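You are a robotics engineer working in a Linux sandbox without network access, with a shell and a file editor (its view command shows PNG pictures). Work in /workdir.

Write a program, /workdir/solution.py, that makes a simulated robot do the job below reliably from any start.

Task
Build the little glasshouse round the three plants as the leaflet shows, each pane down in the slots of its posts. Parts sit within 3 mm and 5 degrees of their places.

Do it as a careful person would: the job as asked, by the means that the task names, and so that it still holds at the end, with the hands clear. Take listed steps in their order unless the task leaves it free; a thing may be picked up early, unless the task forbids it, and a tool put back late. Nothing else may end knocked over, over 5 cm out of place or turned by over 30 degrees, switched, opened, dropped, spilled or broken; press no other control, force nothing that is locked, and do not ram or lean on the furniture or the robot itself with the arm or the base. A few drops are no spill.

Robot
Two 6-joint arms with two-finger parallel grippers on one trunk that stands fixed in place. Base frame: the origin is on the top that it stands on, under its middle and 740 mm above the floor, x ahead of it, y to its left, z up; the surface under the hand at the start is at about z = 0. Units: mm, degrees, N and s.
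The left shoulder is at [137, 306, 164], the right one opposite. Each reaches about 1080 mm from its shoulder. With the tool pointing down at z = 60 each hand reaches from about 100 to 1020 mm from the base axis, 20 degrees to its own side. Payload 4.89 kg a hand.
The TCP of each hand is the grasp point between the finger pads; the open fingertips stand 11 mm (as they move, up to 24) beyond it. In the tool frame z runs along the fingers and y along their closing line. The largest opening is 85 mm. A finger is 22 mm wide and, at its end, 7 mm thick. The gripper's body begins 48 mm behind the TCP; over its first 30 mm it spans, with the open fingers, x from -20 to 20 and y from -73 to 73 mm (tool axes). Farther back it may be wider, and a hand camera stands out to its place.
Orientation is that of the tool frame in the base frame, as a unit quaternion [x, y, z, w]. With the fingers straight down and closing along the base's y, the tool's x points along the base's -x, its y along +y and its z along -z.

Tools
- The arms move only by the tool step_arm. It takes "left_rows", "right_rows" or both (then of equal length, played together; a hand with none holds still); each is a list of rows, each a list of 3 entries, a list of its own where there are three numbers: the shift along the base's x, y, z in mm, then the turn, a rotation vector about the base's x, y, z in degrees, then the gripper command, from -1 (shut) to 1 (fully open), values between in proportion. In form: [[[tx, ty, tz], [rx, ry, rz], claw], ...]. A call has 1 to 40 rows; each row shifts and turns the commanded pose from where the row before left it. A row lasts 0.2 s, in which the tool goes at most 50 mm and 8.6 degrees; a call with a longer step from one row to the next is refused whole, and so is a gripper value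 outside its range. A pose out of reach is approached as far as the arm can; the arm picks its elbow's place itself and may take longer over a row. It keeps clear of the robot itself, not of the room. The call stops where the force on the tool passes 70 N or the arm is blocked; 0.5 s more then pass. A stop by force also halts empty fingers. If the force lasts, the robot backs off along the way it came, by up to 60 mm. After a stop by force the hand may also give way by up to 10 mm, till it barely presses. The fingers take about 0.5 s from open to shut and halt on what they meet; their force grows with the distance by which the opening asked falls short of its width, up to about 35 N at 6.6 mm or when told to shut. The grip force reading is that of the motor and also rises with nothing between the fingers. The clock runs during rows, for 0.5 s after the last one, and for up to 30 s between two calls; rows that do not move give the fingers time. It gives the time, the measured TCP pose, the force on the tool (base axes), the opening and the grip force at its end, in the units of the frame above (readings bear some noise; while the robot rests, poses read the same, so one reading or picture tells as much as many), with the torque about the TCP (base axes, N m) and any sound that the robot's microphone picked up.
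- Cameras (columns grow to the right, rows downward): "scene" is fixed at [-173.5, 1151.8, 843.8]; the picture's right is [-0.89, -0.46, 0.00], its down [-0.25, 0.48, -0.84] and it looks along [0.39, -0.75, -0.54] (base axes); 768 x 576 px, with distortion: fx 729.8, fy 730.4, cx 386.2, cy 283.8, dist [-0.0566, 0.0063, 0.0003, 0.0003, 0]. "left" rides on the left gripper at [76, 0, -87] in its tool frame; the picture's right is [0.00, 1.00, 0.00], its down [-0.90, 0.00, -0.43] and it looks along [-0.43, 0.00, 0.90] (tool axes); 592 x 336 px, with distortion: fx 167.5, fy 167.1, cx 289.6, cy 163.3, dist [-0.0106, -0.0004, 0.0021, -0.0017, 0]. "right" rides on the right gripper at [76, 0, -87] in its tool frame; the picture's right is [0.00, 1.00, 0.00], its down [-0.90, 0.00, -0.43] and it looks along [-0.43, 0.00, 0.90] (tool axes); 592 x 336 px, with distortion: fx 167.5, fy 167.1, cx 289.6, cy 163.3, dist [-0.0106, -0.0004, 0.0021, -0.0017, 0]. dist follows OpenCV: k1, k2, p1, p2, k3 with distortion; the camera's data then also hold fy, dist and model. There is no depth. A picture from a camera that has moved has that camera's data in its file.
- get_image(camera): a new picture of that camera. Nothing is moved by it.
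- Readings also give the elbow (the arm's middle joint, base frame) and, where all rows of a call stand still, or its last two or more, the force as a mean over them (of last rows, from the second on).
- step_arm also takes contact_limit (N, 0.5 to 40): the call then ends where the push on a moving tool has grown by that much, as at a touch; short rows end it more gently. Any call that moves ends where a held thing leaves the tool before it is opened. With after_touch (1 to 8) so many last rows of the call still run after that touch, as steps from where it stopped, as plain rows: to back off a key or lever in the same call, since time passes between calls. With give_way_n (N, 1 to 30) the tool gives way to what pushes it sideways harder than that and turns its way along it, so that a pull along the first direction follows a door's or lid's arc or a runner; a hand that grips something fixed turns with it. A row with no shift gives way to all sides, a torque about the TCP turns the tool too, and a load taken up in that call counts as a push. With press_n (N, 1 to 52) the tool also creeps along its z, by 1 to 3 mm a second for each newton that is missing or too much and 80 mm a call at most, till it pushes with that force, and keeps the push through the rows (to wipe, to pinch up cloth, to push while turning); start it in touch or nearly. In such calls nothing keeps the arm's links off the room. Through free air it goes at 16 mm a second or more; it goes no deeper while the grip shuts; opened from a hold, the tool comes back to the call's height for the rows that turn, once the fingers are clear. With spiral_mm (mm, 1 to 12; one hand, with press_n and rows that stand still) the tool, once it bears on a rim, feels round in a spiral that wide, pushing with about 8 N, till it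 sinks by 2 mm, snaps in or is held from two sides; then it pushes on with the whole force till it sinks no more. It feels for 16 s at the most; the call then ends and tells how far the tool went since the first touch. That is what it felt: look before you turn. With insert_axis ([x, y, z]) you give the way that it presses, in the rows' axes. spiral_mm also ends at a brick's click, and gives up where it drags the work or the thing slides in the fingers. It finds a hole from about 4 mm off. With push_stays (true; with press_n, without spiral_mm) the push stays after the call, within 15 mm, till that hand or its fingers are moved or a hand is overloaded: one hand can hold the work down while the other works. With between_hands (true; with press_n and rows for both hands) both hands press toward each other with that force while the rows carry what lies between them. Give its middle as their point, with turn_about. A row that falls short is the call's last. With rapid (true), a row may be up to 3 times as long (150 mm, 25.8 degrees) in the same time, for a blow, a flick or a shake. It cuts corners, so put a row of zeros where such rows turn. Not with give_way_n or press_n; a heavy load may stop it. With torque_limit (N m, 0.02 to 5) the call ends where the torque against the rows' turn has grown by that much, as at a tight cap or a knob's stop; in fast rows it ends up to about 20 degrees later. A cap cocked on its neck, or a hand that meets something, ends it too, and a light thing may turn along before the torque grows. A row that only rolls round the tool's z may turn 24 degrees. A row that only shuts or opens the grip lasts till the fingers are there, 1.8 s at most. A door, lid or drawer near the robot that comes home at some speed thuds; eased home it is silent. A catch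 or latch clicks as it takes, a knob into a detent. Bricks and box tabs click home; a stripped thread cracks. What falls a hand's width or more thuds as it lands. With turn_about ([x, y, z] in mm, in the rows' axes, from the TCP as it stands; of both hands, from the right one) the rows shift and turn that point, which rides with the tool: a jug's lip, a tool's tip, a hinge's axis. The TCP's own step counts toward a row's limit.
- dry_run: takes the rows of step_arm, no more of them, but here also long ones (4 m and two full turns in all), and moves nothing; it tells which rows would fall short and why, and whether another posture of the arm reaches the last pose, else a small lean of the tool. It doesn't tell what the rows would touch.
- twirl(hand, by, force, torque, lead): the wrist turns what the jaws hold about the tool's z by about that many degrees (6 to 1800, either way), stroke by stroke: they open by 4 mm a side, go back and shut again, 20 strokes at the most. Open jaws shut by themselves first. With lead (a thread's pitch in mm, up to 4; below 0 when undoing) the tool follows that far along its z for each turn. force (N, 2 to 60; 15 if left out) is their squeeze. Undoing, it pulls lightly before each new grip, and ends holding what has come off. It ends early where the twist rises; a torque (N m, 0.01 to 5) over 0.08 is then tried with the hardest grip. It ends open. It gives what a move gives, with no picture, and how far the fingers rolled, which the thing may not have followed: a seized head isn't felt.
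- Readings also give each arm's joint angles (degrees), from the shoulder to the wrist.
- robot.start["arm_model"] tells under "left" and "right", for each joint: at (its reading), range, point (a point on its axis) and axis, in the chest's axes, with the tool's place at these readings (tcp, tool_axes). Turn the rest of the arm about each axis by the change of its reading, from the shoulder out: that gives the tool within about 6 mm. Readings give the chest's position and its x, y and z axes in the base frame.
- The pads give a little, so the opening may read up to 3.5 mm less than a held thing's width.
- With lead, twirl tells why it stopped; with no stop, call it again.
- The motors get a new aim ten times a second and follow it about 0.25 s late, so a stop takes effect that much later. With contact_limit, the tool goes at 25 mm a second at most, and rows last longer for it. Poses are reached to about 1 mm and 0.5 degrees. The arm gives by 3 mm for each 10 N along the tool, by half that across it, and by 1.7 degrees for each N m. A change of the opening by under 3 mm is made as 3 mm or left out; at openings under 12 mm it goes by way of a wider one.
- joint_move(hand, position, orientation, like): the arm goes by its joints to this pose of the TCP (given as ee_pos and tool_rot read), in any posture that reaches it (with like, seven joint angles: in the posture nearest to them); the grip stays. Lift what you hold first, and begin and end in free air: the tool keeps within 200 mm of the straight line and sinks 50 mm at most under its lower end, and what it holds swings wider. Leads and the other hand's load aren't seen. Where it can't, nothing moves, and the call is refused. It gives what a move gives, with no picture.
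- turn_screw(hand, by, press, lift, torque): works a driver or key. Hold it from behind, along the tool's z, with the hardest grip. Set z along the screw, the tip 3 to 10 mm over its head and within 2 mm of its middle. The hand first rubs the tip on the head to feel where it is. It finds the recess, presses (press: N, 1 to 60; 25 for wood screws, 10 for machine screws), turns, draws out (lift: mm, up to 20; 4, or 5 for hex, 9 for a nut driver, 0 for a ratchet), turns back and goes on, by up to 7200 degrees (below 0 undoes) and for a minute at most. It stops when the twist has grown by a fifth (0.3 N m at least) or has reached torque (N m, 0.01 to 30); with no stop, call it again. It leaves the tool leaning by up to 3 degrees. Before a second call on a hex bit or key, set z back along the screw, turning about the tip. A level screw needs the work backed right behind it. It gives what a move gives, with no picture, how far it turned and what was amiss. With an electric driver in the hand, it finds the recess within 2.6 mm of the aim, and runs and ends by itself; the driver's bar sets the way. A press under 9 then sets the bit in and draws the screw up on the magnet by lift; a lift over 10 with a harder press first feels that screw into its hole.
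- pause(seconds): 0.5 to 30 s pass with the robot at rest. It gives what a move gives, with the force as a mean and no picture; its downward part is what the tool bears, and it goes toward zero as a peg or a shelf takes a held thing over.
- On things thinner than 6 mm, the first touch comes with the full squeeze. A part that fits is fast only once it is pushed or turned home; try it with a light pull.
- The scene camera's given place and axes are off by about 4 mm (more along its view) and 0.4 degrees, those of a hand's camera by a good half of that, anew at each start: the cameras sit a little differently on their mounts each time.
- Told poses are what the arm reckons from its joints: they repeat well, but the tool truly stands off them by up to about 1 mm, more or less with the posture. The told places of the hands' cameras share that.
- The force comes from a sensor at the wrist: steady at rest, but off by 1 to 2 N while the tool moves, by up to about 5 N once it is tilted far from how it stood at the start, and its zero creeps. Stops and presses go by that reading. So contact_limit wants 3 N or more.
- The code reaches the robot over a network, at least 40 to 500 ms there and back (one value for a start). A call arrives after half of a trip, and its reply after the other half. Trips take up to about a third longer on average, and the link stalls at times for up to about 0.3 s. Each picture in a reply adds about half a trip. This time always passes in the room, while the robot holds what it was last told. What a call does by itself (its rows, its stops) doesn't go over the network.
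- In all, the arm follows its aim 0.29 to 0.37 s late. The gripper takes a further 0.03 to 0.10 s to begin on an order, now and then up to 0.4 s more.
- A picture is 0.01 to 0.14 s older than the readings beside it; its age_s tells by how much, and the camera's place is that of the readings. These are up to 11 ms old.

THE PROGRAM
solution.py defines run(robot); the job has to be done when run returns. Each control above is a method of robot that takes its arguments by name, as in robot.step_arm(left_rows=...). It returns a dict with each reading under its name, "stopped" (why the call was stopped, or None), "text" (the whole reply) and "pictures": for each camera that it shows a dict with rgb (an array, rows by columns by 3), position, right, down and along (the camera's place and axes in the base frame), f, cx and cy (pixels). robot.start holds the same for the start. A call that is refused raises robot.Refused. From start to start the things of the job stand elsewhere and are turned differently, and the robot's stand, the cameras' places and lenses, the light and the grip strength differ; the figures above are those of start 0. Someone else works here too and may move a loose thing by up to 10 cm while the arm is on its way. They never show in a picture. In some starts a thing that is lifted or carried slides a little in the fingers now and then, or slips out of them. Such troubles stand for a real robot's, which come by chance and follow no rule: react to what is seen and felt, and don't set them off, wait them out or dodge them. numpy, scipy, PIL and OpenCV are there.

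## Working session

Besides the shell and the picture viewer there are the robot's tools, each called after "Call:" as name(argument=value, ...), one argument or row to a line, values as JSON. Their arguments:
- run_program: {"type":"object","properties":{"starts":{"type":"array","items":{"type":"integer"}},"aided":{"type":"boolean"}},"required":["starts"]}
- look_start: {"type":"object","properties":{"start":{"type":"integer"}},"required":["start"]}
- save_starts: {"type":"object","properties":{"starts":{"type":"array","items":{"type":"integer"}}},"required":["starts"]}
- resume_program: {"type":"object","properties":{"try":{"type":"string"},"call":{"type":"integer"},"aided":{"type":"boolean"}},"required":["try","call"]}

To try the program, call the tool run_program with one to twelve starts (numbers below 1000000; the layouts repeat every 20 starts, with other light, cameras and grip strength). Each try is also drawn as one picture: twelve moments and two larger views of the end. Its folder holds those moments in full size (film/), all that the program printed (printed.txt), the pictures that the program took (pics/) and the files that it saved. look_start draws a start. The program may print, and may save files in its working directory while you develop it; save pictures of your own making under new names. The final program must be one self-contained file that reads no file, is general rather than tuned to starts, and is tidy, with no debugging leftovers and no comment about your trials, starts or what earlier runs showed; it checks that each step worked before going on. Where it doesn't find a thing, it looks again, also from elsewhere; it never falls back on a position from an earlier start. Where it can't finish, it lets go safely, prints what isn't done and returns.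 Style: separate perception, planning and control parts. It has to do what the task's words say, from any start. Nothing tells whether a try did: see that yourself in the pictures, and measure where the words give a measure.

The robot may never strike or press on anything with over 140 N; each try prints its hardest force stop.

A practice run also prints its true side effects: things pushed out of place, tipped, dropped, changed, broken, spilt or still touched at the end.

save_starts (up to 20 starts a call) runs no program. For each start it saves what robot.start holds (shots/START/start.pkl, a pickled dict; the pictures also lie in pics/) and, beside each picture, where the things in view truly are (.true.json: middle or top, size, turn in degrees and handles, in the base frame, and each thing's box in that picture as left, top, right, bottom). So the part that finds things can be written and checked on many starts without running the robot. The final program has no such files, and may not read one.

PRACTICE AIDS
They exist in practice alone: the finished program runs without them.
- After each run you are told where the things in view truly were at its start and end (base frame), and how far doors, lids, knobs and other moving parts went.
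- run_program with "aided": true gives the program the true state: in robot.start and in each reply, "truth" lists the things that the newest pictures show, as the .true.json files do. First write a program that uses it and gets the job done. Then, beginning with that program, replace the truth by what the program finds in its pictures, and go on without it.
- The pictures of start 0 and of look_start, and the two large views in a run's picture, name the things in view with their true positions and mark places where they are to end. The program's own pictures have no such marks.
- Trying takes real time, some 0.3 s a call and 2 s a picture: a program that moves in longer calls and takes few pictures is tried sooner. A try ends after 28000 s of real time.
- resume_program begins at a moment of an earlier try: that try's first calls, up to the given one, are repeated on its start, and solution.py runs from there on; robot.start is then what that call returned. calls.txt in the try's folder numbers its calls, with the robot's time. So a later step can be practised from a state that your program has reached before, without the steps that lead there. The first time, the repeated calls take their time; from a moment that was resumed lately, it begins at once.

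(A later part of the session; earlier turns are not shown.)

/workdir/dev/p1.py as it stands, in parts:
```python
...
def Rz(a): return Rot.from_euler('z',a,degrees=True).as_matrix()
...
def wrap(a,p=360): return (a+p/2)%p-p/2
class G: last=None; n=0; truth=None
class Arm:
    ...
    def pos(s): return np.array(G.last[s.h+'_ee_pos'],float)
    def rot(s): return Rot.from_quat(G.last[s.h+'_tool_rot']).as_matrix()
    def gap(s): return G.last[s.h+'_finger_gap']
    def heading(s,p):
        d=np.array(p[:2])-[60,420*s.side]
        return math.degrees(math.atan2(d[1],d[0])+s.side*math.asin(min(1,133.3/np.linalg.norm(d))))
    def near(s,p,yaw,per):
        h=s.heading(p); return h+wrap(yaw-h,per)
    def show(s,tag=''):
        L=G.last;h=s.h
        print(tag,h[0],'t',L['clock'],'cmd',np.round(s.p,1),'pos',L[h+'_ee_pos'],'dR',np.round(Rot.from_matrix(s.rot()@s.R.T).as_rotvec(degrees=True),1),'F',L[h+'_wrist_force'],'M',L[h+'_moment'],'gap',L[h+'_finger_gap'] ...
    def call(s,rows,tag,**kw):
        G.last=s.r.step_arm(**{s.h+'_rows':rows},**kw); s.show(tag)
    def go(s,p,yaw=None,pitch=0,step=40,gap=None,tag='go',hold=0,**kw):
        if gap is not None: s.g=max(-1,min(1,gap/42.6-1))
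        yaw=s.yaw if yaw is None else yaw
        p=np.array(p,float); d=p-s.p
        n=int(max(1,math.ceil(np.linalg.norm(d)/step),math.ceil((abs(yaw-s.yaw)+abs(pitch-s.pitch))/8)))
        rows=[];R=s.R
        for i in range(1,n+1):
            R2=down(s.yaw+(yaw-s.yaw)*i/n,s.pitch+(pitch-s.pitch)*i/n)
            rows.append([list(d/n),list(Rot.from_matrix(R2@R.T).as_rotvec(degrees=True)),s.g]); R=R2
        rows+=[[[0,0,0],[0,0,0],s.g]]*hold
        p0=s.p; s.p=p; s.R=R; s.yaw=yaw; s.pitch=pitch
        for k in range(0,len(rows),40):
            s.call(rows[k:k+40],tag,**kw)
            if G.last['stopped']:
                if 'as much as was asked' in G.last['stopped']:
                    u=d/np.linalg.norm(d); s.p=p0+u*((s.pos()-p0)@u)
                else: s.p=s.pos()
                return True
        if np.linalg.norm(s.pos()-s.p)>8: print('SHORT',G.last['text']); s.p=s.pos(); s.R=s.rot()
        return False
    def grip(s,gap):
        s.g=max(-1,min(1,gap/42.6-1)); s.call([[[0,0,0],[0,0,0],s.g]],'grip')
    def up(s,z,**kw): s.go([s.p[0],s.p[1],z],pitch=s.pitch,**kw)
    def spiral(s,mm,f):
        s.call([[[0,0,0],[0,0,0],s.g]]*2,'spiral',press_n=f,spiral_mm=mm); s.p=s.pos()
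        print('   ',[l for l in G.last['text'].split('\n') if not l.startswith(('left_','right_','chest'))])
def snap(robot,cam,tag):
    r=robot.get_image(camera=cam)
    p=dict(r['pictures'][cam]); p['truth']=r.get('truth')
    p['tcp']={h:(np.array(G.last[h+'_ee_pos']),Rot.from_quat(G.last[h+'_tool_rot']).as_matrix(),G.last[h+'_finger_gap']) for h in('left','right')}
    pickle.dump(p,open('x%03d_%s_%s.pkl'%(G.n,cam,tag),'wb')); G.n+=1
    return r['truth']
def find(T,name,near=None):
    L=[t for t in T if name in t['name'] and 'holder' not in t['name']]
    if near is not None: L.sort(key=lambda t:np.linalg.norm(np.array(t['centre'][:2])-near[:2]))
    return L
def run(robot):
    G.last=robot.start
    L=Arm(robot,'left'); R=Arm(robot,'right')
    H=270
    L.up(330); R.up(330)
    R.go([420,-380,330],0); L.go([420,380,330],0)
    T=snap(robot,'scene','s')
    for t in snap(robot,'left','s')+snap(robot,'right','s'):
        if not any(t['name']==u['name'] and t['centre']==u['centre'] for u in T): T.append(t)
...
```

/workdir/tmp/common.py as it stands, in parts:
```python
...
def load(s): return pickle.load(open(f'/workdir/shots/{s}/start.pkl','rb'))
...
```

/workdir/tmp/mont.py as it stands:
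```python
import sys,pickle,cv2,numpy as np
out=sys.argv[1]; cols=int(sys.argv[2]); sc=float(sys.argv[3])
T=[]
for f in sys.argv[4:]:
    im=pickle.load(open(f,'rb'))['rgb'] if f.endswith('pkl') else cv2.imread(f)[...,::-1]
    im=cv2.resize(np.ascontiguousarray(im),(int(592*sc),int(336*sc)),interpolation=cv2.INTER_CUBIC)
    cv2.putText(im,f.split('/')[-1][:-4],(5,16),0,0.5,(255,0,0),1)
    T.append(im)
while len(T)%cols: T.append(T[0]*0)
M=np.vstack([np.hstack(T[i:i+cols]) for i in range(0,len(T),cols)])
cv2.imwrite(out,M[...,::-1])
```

View /workdir/runs/005_start3/film.png

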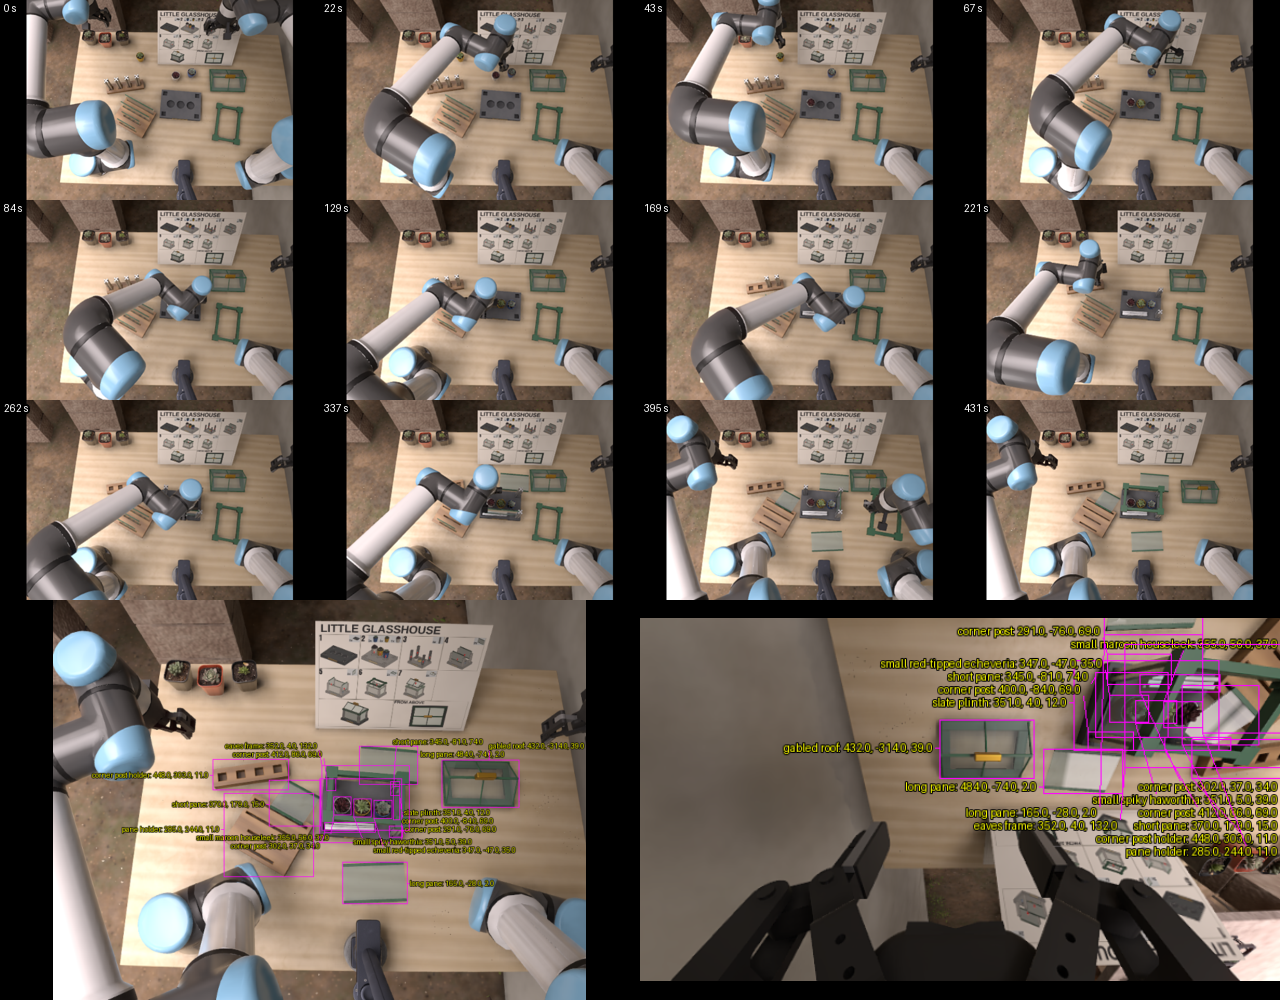

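```bash
cd /workdir; grep -v HELD runs/005_start3/printed.txt | sed -e 's/the force on the tool changed.*/TOUCH/' -e 's/ M \[[^]]*\]//' | cut -c1-170 | sed -n 28,66p; ls runs/005_start3/*.pkl | sed 's/.*\///' | tr '\n' ' '
```

```text
touch l t 58.5 cmd [351.   5.  40.] pos [351.0, 5.3, 46.7] dR [ 0.1 -0.2  0.2] F [0.2, 0.4, 1.2] gap 42.9 18.1 stopped in row 17 (left hand): TOUCH
grip l t 59.6 cmd [351.    5.   46.7] pos [351.0, 5.3, 46.6] dR [ 0.1 -0.2  0.2] F [-0.1, 0.4, 0.8] gap 62.1 0.1  
go l t 60.7 cmd [351.   5. 120.] pos [350.7, 5.3, 120.1] dR [-0.  -0.2  0.2] F [0.4, 0.4, -0.6] gap 62.1 0.1  
go l t 61.9 cmd [351.   5. 200.] pos [350.5, 4.9, 200.8] dR [-0.  -0.2  0.2] F [0.4, -0.1, -0.8] gap 62.1 0.2  
go l t 67.0 cmd [527. -55. 200.] pos [527.3, -54.2, 200.4] dR [-0.  -0.2 -0. ] F [-1.1, -0.2, 0.4] gap 62.1 0.0  
go l t 68.1 cmd [527. -55. 200.] pos [527.3, -54.5, 200.2] dR [ 0.  0. -0.] F [-1.1, 0.3, -0.5] gap 62.1 0.1  
go l t 69.4 cmd [527. -55. 100.] pos [526.9, -54.6, 100.1] dR [ 0.  0. -0.] F [0.2, 0.1, -0.1] gap 62.1 0.0  
go l t 70.7 cmd [527. -55.  40.] pos [527.3, -54.6, 40.0] dR [ 0.  0. -0.] F [-0.2, 0.1, 0.2] gap 62.1 0.1  
grip l t 71.8 cmd [527. -55.  40.] pos [527.3, -54.5, 40.5] dR [-0.  -0.2 -0. ] F [-0.1, 0.0, 0.2] gap 42.9 17.2  
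go l t 73.4 cmd [527. -55. 200.] pos [526.7, -54.3, 200.8] dR [ 0.  0. -0.] F [-0.3, 0.2, -0.9] gap 42.9 17.7  
go l t 78.6 cmd [347.4 -46.9 200. ] pos [346.4, -45.9, 199.8] dR [ 0.2 -0.   0.1] F [0.3, -0.2, -0.7] gap 42.9 17.9  
go l t 80.6 cmd [347.4 -46.9  75. ] pos [346.9, -45.8, 75.6] dR [ 0.2 -0.   0.2] F [-0.1, 0.1, -0.4] gap 42.9 17.2  
touch l t 83.8 cmd [347.4 -46.9  40. ] pos [346.7, -46.6, 56.1] dR [ 0.2 -0.   0.2] F [0.2, -0.9, -0.5] gap 42.9 17.5 stopped in row 13 (left hand): TOUCH
grip l t 84.9 cmd [347.4 -46.9  56.1] pos [346.7, -45.5, 56.3] dR [ 0.2 -0.   0.2] F [0.3, -0.1, -0.1] gap 62.1 0.1  
go l t 86.0 cmd [347.4 -46.9 120. ] pos [346.1, -45.7, 119.7] dR [ 0.1 -0.1  0.2] F [-0.2, 0.1, -0.5] gap 62.1 0.1  
go l t 87.2 cmd [347.4 -46.9 200. ] pos [346.7, -45.6, 200.0] dR [ 0.1 -0.1  0.2] F [-0.4, 0.2, -0.5] gap 62.1 0.1  
go l t 88.4 cmd [347.4 -46.9 270. ] pos [346.4, -45.1, 269.5] dR [ 0.1 -0.1  0.2] F [-0.3, -0.2, -1.2] gap 62.1 0.0  
go l t 94.2 cmd [437. 377. 270.] pos [436.8, 379.6, 269.5] dR [-0.   0.2  0.1] F [0.1, -0.3, -0.1] gap 39.9 0.1  
go l t 95.3 cmd [437. 377. 270.] pos [436.7, 379.3, 269.6] dR [-0.   0.2  0.1] F [-0.4, -0.1, -0.4] gap 39.9 0.0  
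go l t 96.6 cmd [437. 377. 170.] pos [436.3, 379.5, 169.7] dR [-0.   0.2  0.1] F [0.3, -0.1, -0.4] gap 39.6 0.0  
go l t 98.1 cmd [437. 377. 108.] pos [436.3, 379.7, 108.1] dR [-0.   0.2  0.1] F [-0.2, 0.3, 0.3] gap 39.9 0.0  
grip l t 99.2 cmd [437. 377. 108.] pos [436.3, 379.7, 108.3] dR [0.  0.  0.1] F [-0.1, 0.0, 1.1] gap 20.1 37.2  
go l t 100.6 cmd [437. 377. 135.] pos [436.2, 379.6, 135.5] dR [-0.   0.2  0.1] F [-0.1, 0.2, -1.4] gap 20.1 36.5  
go l t 102.1 cmd [437. 377. 270.] pos [435.7, 379.4, 270.7] dR [-0.   0.2  0.1] F [0.4, -0.1, -1.0] gap 20.1 36.8  
go l t 108.0 cmd [302.1  93.6 270. ] pos [301.9, 96.5, 270.7] dR [-0.2  0.   0.1] F [0.0, 0.2, -0.3] gap 20.1 36.4  
go l t 109.9 cmd [302.1  93.6 133. ] pos [301.4, 97.1, 133.8] dR [-0.2  0.   0.2] F [-0.2, 0.3, -0.1] gap 20.1 37.0  
touch l t 111.8 cmd [302.1  93.6 100. ] pos [301.7, 97.0, 127.4] dR [-0.2  0.   0.2] F [0.2, 0.2, 0.6] gap 20.1 36.2 stopped in row 6 (left hand): TOUCH
spiral l t 129.1 cmd [302.1  93.6 127.4] pos [306.5, 94.1, 126.6] dR [0.6 0.5 0.2] F [-3.8, 3.7, 7.4] gap 20.1 36.7  [('the left tool went since the first touch', [4.8, -
    ['clock: 129.1', "left joints allow a turn about the tool's z of: [110.0, -230.0]", 'the left tool went since the first touch: [4.8, -2.6, -0.7]']
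grip l t 130.6 cmd [306.5  94.1 126.6] pos [306.5, 94.0, 126.5] dR [0.6 0.7 0.2] F [-0.3, 0.3, 0.3] gap 39.9 0.0  
go l t 131.7 cmd [306.5  94.1 170. ] pos [307.8, 92.9, 168.3] dR [0.  0.  0.2] F [0.1, 0.7, -0.4] gap 39.9 0.1  
go l t 133.1 cmd [306.5  94.1 270. ] pos [307.3, 93.5, 268.6] dR [0.  0.  0.2] F [-0.3, -0.1, -0.4] gap 39.9 0.0  
go l t 135.2 cmd [445. 327. 270.] pos [445.7, 326.2, 268.3] dR [ 0.1  0.2 -0.2] F [-0.5, 0.3, -0.4] gap 39.9 0.0  
go l t 136.2 cmd [445. 327. 270.] pos [445.8, 326.2, 268.3] dR [ 0.3  0.2 -0.2] F [-0.2, -0.1, 0.0] gap 39.9 0.0  
go l t 137.5 cmd [445. 327. 170.] pos [446.0, 326.4, 168.0] dR [ 0.3  0.2 -0.2] F [0.4, -0.1, -0.1] gap 39.9 0.1  
go l t 138.9 cmd [445. 327. 108.] pos [446.1, 326.4, 105.6] dR [ 0.3  0.2 -0.2] F [0.1, 0.5, 0.2] gap 39.9 0.1  
grip l t 140.4 cmd [445. 327. 108.] pos [446.2, 326.4, 105.7] dR [ 0.3  0.2 -0.2] F [0.1, 0.4, 0.2] gap 20.1 36.6  
go l t 141.9 cmd [445. 327. 135.] pos [445.8, 326.5, 133.1] dR [ 0.3  0.2 -0.2] F [-0.2, 0.7, -0.9] gap 20.1 37.0  
go l t 143.4 cmd [445. 327. 270.] pos [445.6, 326.3, 269.0] dR [ 0.3  0.2 -0.2] F [0.4, 0.8, -1.2] gap 20.1 36.9  
x000_scene_s.pkl x001_left_s.pkl x002_right_s.pkl x003_left_cal.pkl x004_left_cal.pkl x005_left_cal.pkl x006_left_pot.pkl x007_left_potnear.pkl x008_left_potheld.pkl x009_left_potheld.pkl x010_left_potheld.pkl x011_left_pl.pkl x012_left_potheld.pkl x013_left_potdone.pkl x014_left_pot.pkl x015_left_potnear.pkl x016_left_potheld.pkl x017_left_potheld.pkl x018_left_potheld.pkl x019_left_pl.pkl x020_left_potheld.pkl x021_left_potdone.pkl x022_left_pot.pkl x023_left_potnear.pkl x024_left_potheld.pkl x025_left_potheld.pkl x026_left_potheld.pkl x027_left_pl.pkl x028_left_potheld.pkl x029_left_potdone.pkl x030_left_post.pkl x031_left_postnear.pkl x032_left_postheld.pkl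 x033_left_postheld.pkl x034_left_postheld.pkl x035_left_pl.pkl x036_left_postheld.pkl x037_left_postdone.pkl x038_left_post.pkl x039_left_postnear.pkl x040_left_postheld.pkl x041_left_postheld.pkl x042_left_postheld.pkl x043_left_pl.pkl x044_left_postheld.pkl x045_left_postdone.pkl x046_left_post.pkl x047_left_postnear.pkl x048_left_postheld.pkl x049_left_postheld.pkl x050_left_postheld.pkl x051_left_pl.pkl x052_left_postheld.pkl x053_left_postdone.pkl x054_left_post.pkl x055_left_postnear.pkl x056_left_postheld.pkl x057_left_postheld.pkl x058_left_postheld.pkl x059_left_pl.pkl x060_left_postheld.pkl x061_left_postdone.pkl x062_left_pane.pkl x063_left_panenear.pkl x064_left_paneheld.pkl x065_left_paneheld.pkl x066_left_paneheld.pkl x067_left_pl.pkl x068_left_paneheld.pkl x069_left_panedone.pkl x070_left_pane.pkl x071_left_panenear.pkl x072_left_paneheld.pkl x073_left_paneheld.pkl x074_left_paneheld.pkl x075_left_pl.pkl x076_left_paneheld.pkl x077_left_panedone.pkl x078_left_pane.pkl x079_left_panenear.pkl x080_left_paneheld.pkl x081_left_paneheld.pkl x082_left_paneheld.pkl x083_left_pl.pkl x084_left_paneheld.pkl x085_left_panedone.pkl x086_left_pane.pkl x087_left_panenear.pkl x088_left_paneheld.pkl x089_left_paneheld.pkl x090_left_paneheld.pkl x091_left_pl.pkl x092_left_paneheld.pkl x093_left_panedone.pkl x094_right_frame.pkl x095_right_framenear.pkl x096_right_frameheld.pkl x097_right_frameheld.pkl x098_right_frameheld.pkl x099_right_frameheld.pkl x100_scene_frame.pkl x101_right_framedone.pkl x102_right_roof.pkl x103_right_roofnear.pkl x104_right_roofheld.pkl x105_right_roofheld.pkl x106_right_roofheld.pkl x107_right_roofheld.pkl x108_right_roofdone.pkl x109_scene_end.pkl 
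```

```bash
cd /workdir; R=runs/005_start3; python3 tmp/mont.py tmp/a.png 2 1.3 $R/x012* $R/x031* $R/x036* $R/x060* $R/x076* $R/x092* $R/x099* $R/x103*; cat > tmp/v.py <<'E'
import sys; sys.path.insert(0,'/workdir/tmp')
from common import *
from scipy.spatial.transform import Rotation as Rot
np.set_printoptions(suppress=True,precision=2)
for s in range(6):
    d=load(s)
    for h in('left','right'):
        p=d['pictures'][h]; R=Rot.from_quat(d[h+'_tool_rot']).as_matrix()
        C=R.T@np.array([p['right'],p['down'],p['along']]).T
        print(s,h,R.T@(p['position']-d[h+'_ee_pos']),C.T.ravel().round(4).tolist(),p['f'],p['fy'],p['cx'],p['cy'],p['dist'].tolist())
E
python3 tmp/v.py
```

```text
0 left [ 74.9   1.4 -86.7] [-0.0003, 1.0, 0.0, -0.9026, -0.0003, -0.4304, -0.4304, -0.0001, 0.9026] 167.5 167.1 289.6 163.3 [-0.0106, -0.0004, 0.0021, -0.0017, 0.0]
0 right [ 75.4   1.6 -87. ] [-0.0003, 1.0, -0.0009, -0.9025, -0.0006, -0.4307, -0.4307, 0.0007, 0.9025] 167.5 167.1 289.6 163.3 [-0.0106, -0.0004, 0.0021, -0.0017, 0.0]
1 left [ 76.6    0.95 -86.7 ] [-0.0007, 1.0, -0.001, -0.9027, -0.0011, -0.4303, -0.4303, 0.0005, 0.9027] 167.5 167.1 289.6 163.3 [-0.0106, -0.0004, 0.0021, -0.0017, 0.0]
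1 right [ 77.33   0.82 -87.05] [-0.0006, 1.0, -0.0012, -0.9027, -0.001, -0.4302, -0.4302, 0.0009, 0.9027] 167.5 167.1 289.6 163.3 [-0.0106, -0.0004, 0.0021, -0.0017, 0.0]
2 left [ 75.4  -0.8 -86.7] [-0.0001, 1.0, 0.0022, -0.9031, 0.0009, -0.4293, -0.4293, -0.002, 0.9031] 167.5 167.1 289.6 163.3 [-0.0106, -0.0004, 0.0021, -0.0017, 0.0]
2 right [ 75.    -1.25 -87.2 ] [0.001, 1.0, 0.0006, -0.9026, 0.0012, -0.4304, -0.4304, -0.0, 0.9026] 167.5 167.1 289.6 163.3 [-0.0106, -0.0004, 0.0021, -0.0017, 0.0]
3 left [ 74.53   0.6  -86.85] [0.0003, 1.0, -0.001, -0.9033, -0.0001, -0.4292, -0.4292, 0.001, 0.9033] 167.5 167.1 289.6 163.3 [-0.0106, -0.0004, 0.0021, -0.0017, 0.0]
3 right [ 74.47   0.9  -86.95] [0.0002, 1.0, -0.0014, -0.9026, -0.0004, -0.4303, -0.4303, 0.0014, 0.9026] 167.5 167.1 289.6 163.3 [-0.0106, -0.0004, 0.0021, -0.0017, 0.0]
4 left [ 77.2   0.  -86.6] [0.0004, 1.0, 0.0001, -0.9029, 0.0004, -0.4298, -0.4298, 0.0, 0.9029] 167.5 167.1 289.6 163.3 [-0.0106, -0.0004, 0.0021, -0.0017, 0.0]
4 right [ 77.5  -0.5 -86.8] [-0.0003, 1.0, -0.0004, -0.9027, -0.0004, -0.4302, -0.4302, 0.0003, 0.9027] 167.5 167.1 289.6 163.3 [-0.0106, -0.0004, 0.0021, -0.0017, 0.0]
5 left [ 76.4   1.  -86.5] [-0.0011, 1.0, 0.0006, -0.903, -0.0008, -0.4295, -0.4295, -0.0011, 0.903] 167.5 167.1 289.6 163.3 [-0.0106, -0.0004, 0.0021, -0.0017, 0.0]
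5 right [ 76.7   0.7 -87.1] [-0.0012, 1.0, 0.0009, -0.903, -0.0008, -0.4297, -0.4297, -0.0013, 0.903] 167.5 167.1 289.6 163.3 [-0.0106, -0.0004, 0.0021, -0.0017, 0.0]
```

View /workdir/tmp/a.png

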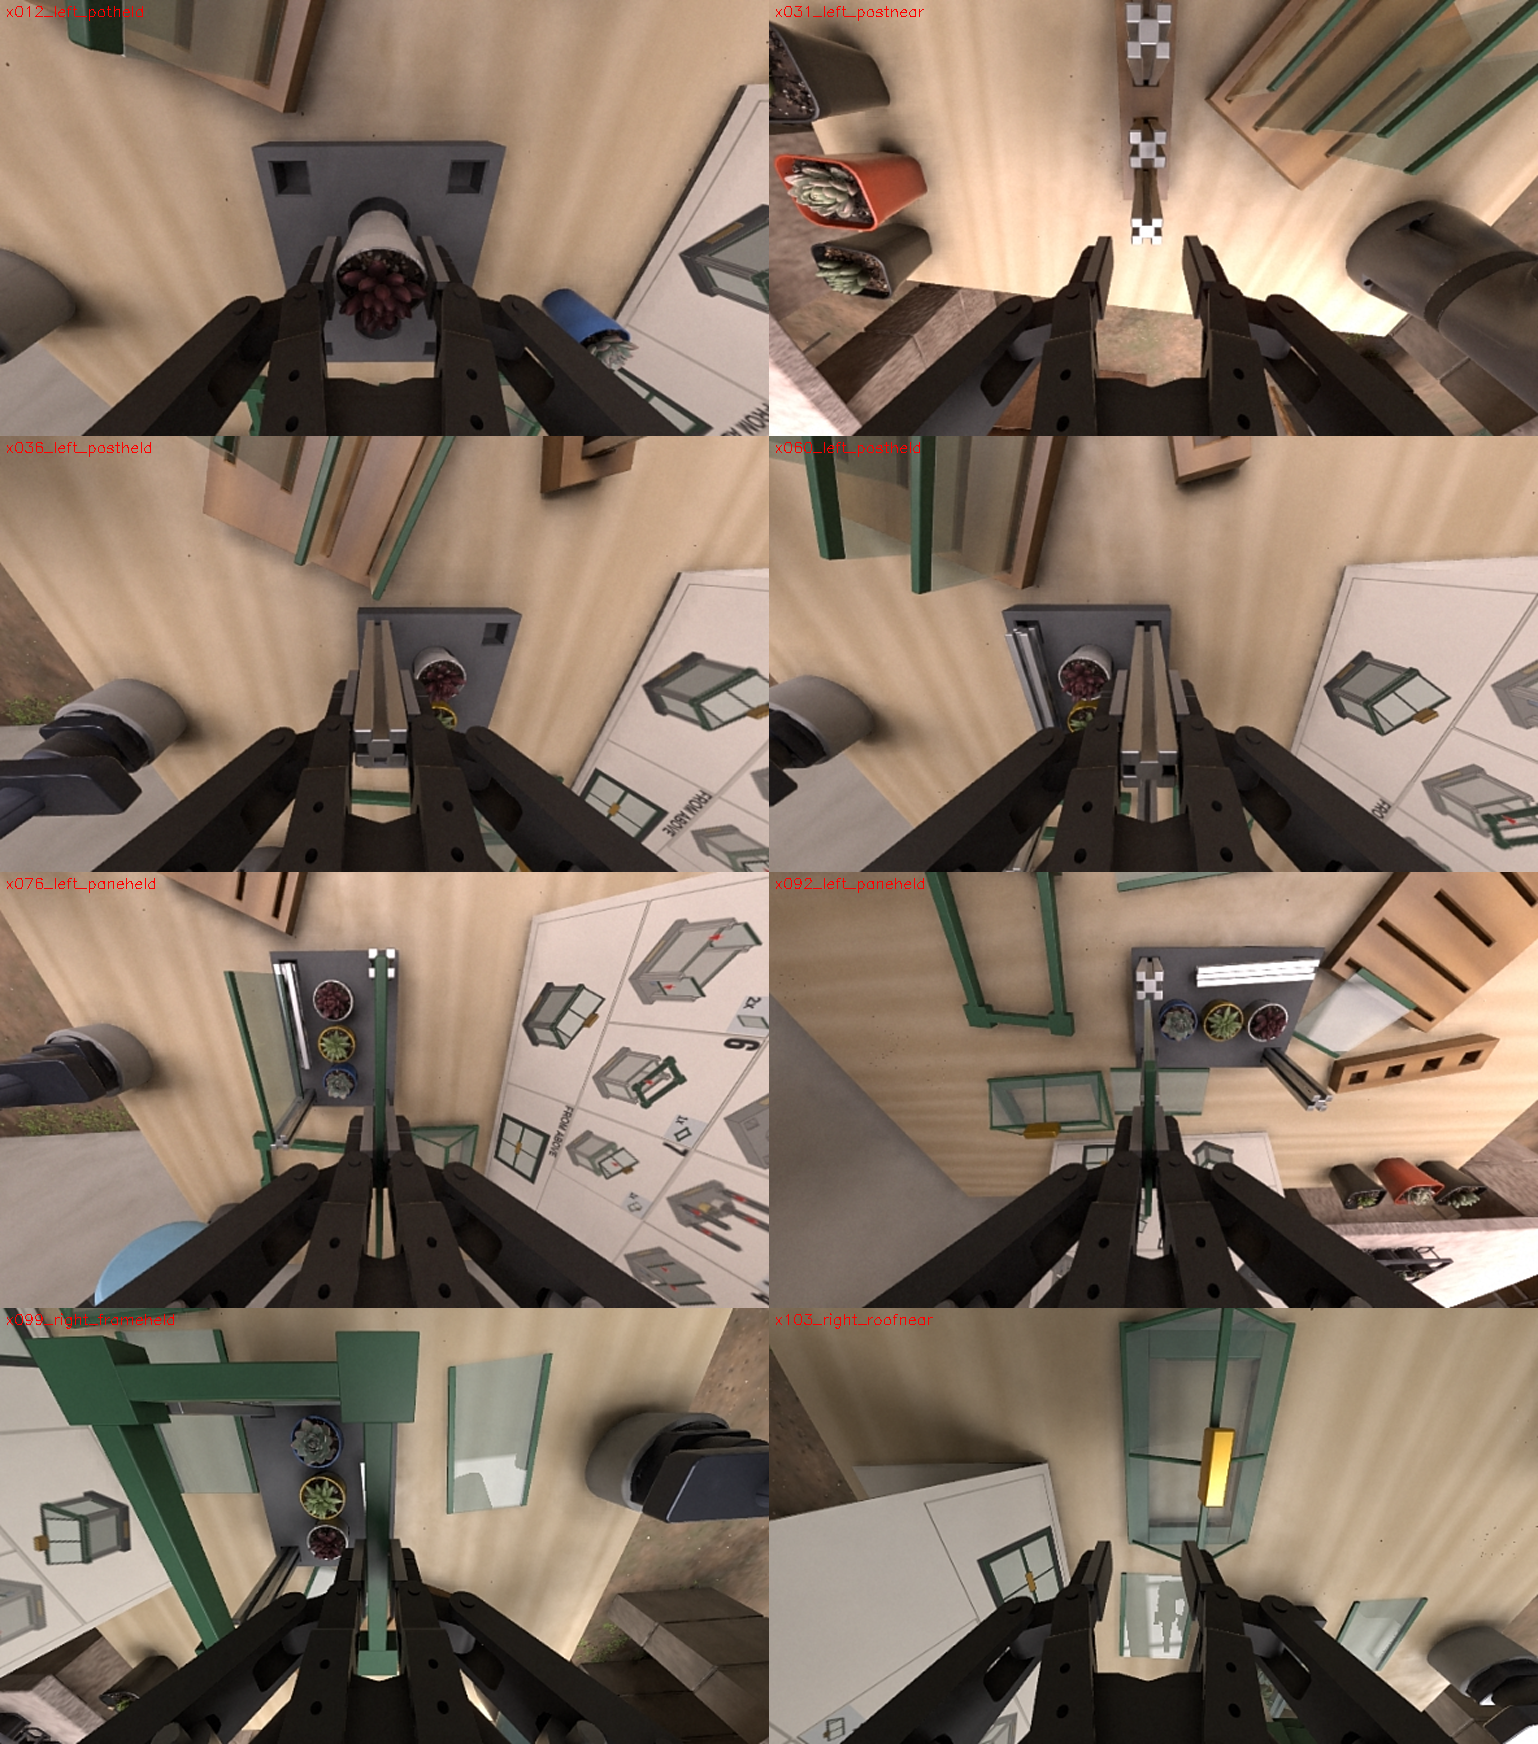

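```bash
cd /workdir; python3 - <<'E'
s=open('dev/p1.py').read()
head=s[:s.index('def run(robot):')]
head=head.replace("""            rows.append([list(d/n),list(Rot.from_matrix(R2@R.T).as_rotvec(degrees=True)),s.g]); R=R2
""","""            rows.append([list(np.round(d*i/n,1)-np.round(d*(i-1)/n,1)),list(Rot.from_matrix(R2@R.T).as_rotvec(degrees=True)),s.g]); R=R2
""")
head=head.replace("""    def grip(s,gap):""","""    def settle(s):
        for i in range(3):
            e=s.p-s.pos(); r=Rot.from_matrix(s.R@s.rot().T).as_rotvec(degrees=True)
            if np.abs(e[:2]).max()<0.45 and abs(e[2])<1 and np.abs(r).max()<0.25: break
            s.call([[list(e),list(r),s.g]],'settle')
    def grip(s,gap):""")
head=head.replace("G.last=s.r.step_arm(**{s.h+'_rows':rows},**kw); s.show(tag)","""G.last=s.r.step_arm(**{s.h+'_rows':rows},**kw); s.show(tag)
        if G.held:
            c=find(G.last['truth'],G.held,s.pos())
            if c: print('      IN',G.held,np.round(s.rot().T@(np.array(c[0]['centre'])-s.pos()),1),'c',c[0]['centre'],'dyaw',round(wrap(c[0]['yaw']-s.yaw),1),'tilt',c[0]['tilt'],c[0]['foot_top_z'])""")
head=head.replace("class G: last=None;","class G: last=None; held=None;")
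body='''
class Fail(Exception): pass
def run(robot):
    try: job(robot)
    except Fail as e:
        print('FAIL',e); snap(robot,'scene','fail'); snap(robot,'left','fail'); snap(robot,'right','fail')
def job(robot):
    G.last=robot.start
    L=Arm(robot,'left'); R=Arm(robot,'right')
    H=265
    L.up(340); R.up(340)
    R.go([420,-380,340],0); L.go([420,380,340],0)
    T=[]
    def add(U):
        for t in U:
            if not any(t['name']==u['name'] and np.abs(np.array(t['centre'])-u['centre']).max()<3 for u in T): T.append(t)
    for a,y in((L,330),(L,60),(R,-280)):
        for x in(300,540):
            a.go([x,y,330],0,pitch=-15); add(snap(robot,a.h,'survey'))
        a.go([420,380*a.side,340],0)
    def cur(t):
        c=find(G.last['truth'],t['name'],np.array(t['centre']))
        if c and c[0]['centre']!=t['centre']: print('MOVED',t['name'],t['centre'],t['yaw'],c[0]['centre'],c[0]['yaw'],'t',G.last['clock'])
        return c[0] if c else t
    def approach(a,t,z0,z1,gap,where,tag):
        for i in range(6):
            p,yaw=where(t); a.up(z0); a.go([p[0],p[1],z0],yaw,gap=gap); 
            if i==0: snap(robot,a.h,tag+'far')
            t1=cur(t); a.up(z1); a.settle(); snap(robot,a.h,tag+'near'); t2=cur(t1)
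            if np.abs(np.array(t2['centre'])-t['centre']).max()<1.5: return t2
            while 1:
                a.grip(gap); t=cur(t2)
                if t['centre']==t2['centre']: break
                t2=t
    def held(a,w):
        if abs(a.gap()-w)>3: raise Fail('lost')
    pl=find(T,'plinth')[0]
    def at(x,y): return np.array(pl['centre'])*[1,1,0]+Rz(pl['yaw'])@[x,y,0]
    def calib(a):
        y0=a.near(at(0,0),pl['yaw']+90,180)
        for yaw,z in((y0,90),(y0-90*np.sign(y0-a.heading(at(0,0))),110),(y0-180*np.sign(y0-a.heading(at(0,0))),90)):
            a.up(200); p=at(0,0)+Rz(yaw)@[25,0,0]; a.go(p+[0,0,200],yaw); a.up(150,hold=1); snap(robot,a.h,'cal')
        a.up(200)
    calib(R); R.go([420,-380,340],0)
    calib(L)
    for name,x in(('houseleek',-52),('haworthia',0),('small red-tipped',52)):
        t=[u for u in find(T,name) if 'small' in u['name']][0]
        obs=[np.array(u['centre'][:2]) for u in T if u is not t and('post' in u['name'] or 'pane' in u['name'] or 'small' in u['name'] or 'roof' in u['name'])]+[np.array([650,y]) for y in range(-300,200,40)]+[np.array([0,0]),np.array([60,420])]
        def where(t):
            c=np.array(t['centre'])
            def score(y): return min(np.linalg.norm(o-(c[:2]+(Rz(y)@q)[:2])) for o in obs for q in([0,50,0],[0,-50,0],[-80,0,0]))
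            hd=L.heading(c); return c,max(np.arange(hd-140,hd+140,10),key=lambda y:min(score(y),90)-0.01*abs(y-hd))
        t=approach(L,t,200,100,62,where,'pot'); G.held=t['name']
        L.up(42); L.settle(); L.grip(39); L.up(200); held(L,43)
        pl=cur(pl); q=at(x,0); L.go(q+[0,0,200],L.near(q,pl['yaw'],180)); held(L,43); pl=cur(pl); q=at(x,0)
        L.go(q+[0,0,80],hold=1); L.settle(); snap(robot,'left','potheld'); held(L,43)
        L.up(40,step=2,contact_limit=7,tag='touch'); L.grip(62); L.up(130); snap(robot,'left','potdone'); G.held=None; L.up(200)
    for t,(x,y) in zip(find(T,'corner post'),[(-85,-55),(85,-55),(85,55),(-85,55)]):
        t=approach(L,t,H,170,40,lambda t:(t['centre'],L.near(t['centre'],t['yaw'],180)),'post'); G.held='post'
        L.up(108,hold=1); L.settle(); L.grip(0)
        L.up(135,step=10); L.up(H); held(L,20)
        pl=cur(pl); q=at(x,y); L.go(q+[0,0,H],L.near(q,pl['yaw'],180)); held(L,20); pl=cur(pl); q=at(x,y)
        L.go(q+[0,0,145],hold=1); L.settle(); snap(robot,'left','postheld'); held(L,20)
        L.up(100,step=2,contact_limit=12,tag='touch')
        if L.pos()[2]>113: L.spiral(4,10)
        if L.pos()[2]>113: raise Fail('post')
        L.grip(40); L.up(170); snap(robot,'left','postdone'); G.held=None
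    for t,(x,y,d) in zip(find(T,'long pane')+find(T,'short pane'),[(0,-55,0),(0,55,0),(-85,0,90),(85,0,90)]):
        t=approach(L,t,H,150,24,lambda t:(np.array(t['centre'])-Rz(t['yaw'])@[0,2,0],L.near(t['centre'],t['yaw'],180)),'pane'); G.held='pane'
        L.up(97,hold=1); L.settle(); L.grip(0)
        L.up(125,step=10); L.up(H); held(L,4)
        pl=cur(pl); q=at(x,y); L.go(q+[0,0,H],L.near(q,pl['yaw']+d,180)); held(L,4); pl=cur(pl); q=at(x,y)
        L.go(q+[0,0,240],hold=1); L.settle(); snap(robot,'left','paneheld'); held(L,4)
        L.up(200,step=2,contact_limit=6,tag='touch')
        if L.pos()[2]>215: L.spiral(4,8)
        if L.pos()[2]>215: raise Fail('pane')
        L.up(105,step=4,contact_limit=10,tag='touch')
        if L.pos()[2]>125: raise Fail('pane2')
        L.grip(24); L.up(170); snap(robot,'left','panedone'); G.held=None
    L.up(H); L.go([420,420,330],0,gap=85)
    def where(t):
        c=np.array(t['centre']); yaw=R.near(c,t['yaw'],180)
        G.s=1 if (Rz(yaw)@[0,1,0])@(c-[60,-420,0])>0 else -1
        return c+Rz(yaw)@[0,55*G.s,0],yaw
    t=approach(R,find(T,'eaves')[0],H,80,36,where,'frame'); G.held='eaves'
    R.up(26.5,hold=1); R.settle(); R.grip(0)
    R.up(50,step=10); R.up(H); held(R,12)
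    pl=cur(pl); q=at(0,0); yaw=R.near(q,pl['yaw'],180); R.go(q+Rz(yaw)@[0,55*G.s,H],yaw); held(R,12)
    R.up(180,hold=1); R.settle(); snap(robot,'right','frameheld'); held(R,12)
    R.up(140,step=2,contact_limit=8,tag='touch')
    if R.pos()[2]>154: R.spiral(4,10)
    if R.pos()[2]>154: raise Fail('frame')
    R.grip(36); R.up(210); snap(robot,'right','framedone'); G.held=None
    t=approach(R,find(T,'roof')[0],H,130,40,lambda t:(t['centre'],R.near(t['centre'],t['yaw'],180)),'roof'); G.held='roof'
    R.up(85,hold=1); R.settle(); R.grip(0); w=R.gap()
    R.up(110,step=10); R.up(H); held(R,w)
    q=at(0,0); R.go(q+[0,0,H],R.near(q,pl['yaw'],180)); held(R,w)
    R.up(240,hold=1); R.settle(); snap(robot,'right','roofheld'); held(R,w)
    R.up(205,step=2,contact_limit=8,tag='touch')
    R.grip(40); R.up(290); snap(robot,'right','roofdone'); G.held=None
    R.go([420,-380,330],0,gap=85); snap(robot,'scene','end'); print('DONE')
'''
open('dev/p2.py','w').write(head+body)
E
cp dev/p2.py solution.py
```

```text
(no output)
```

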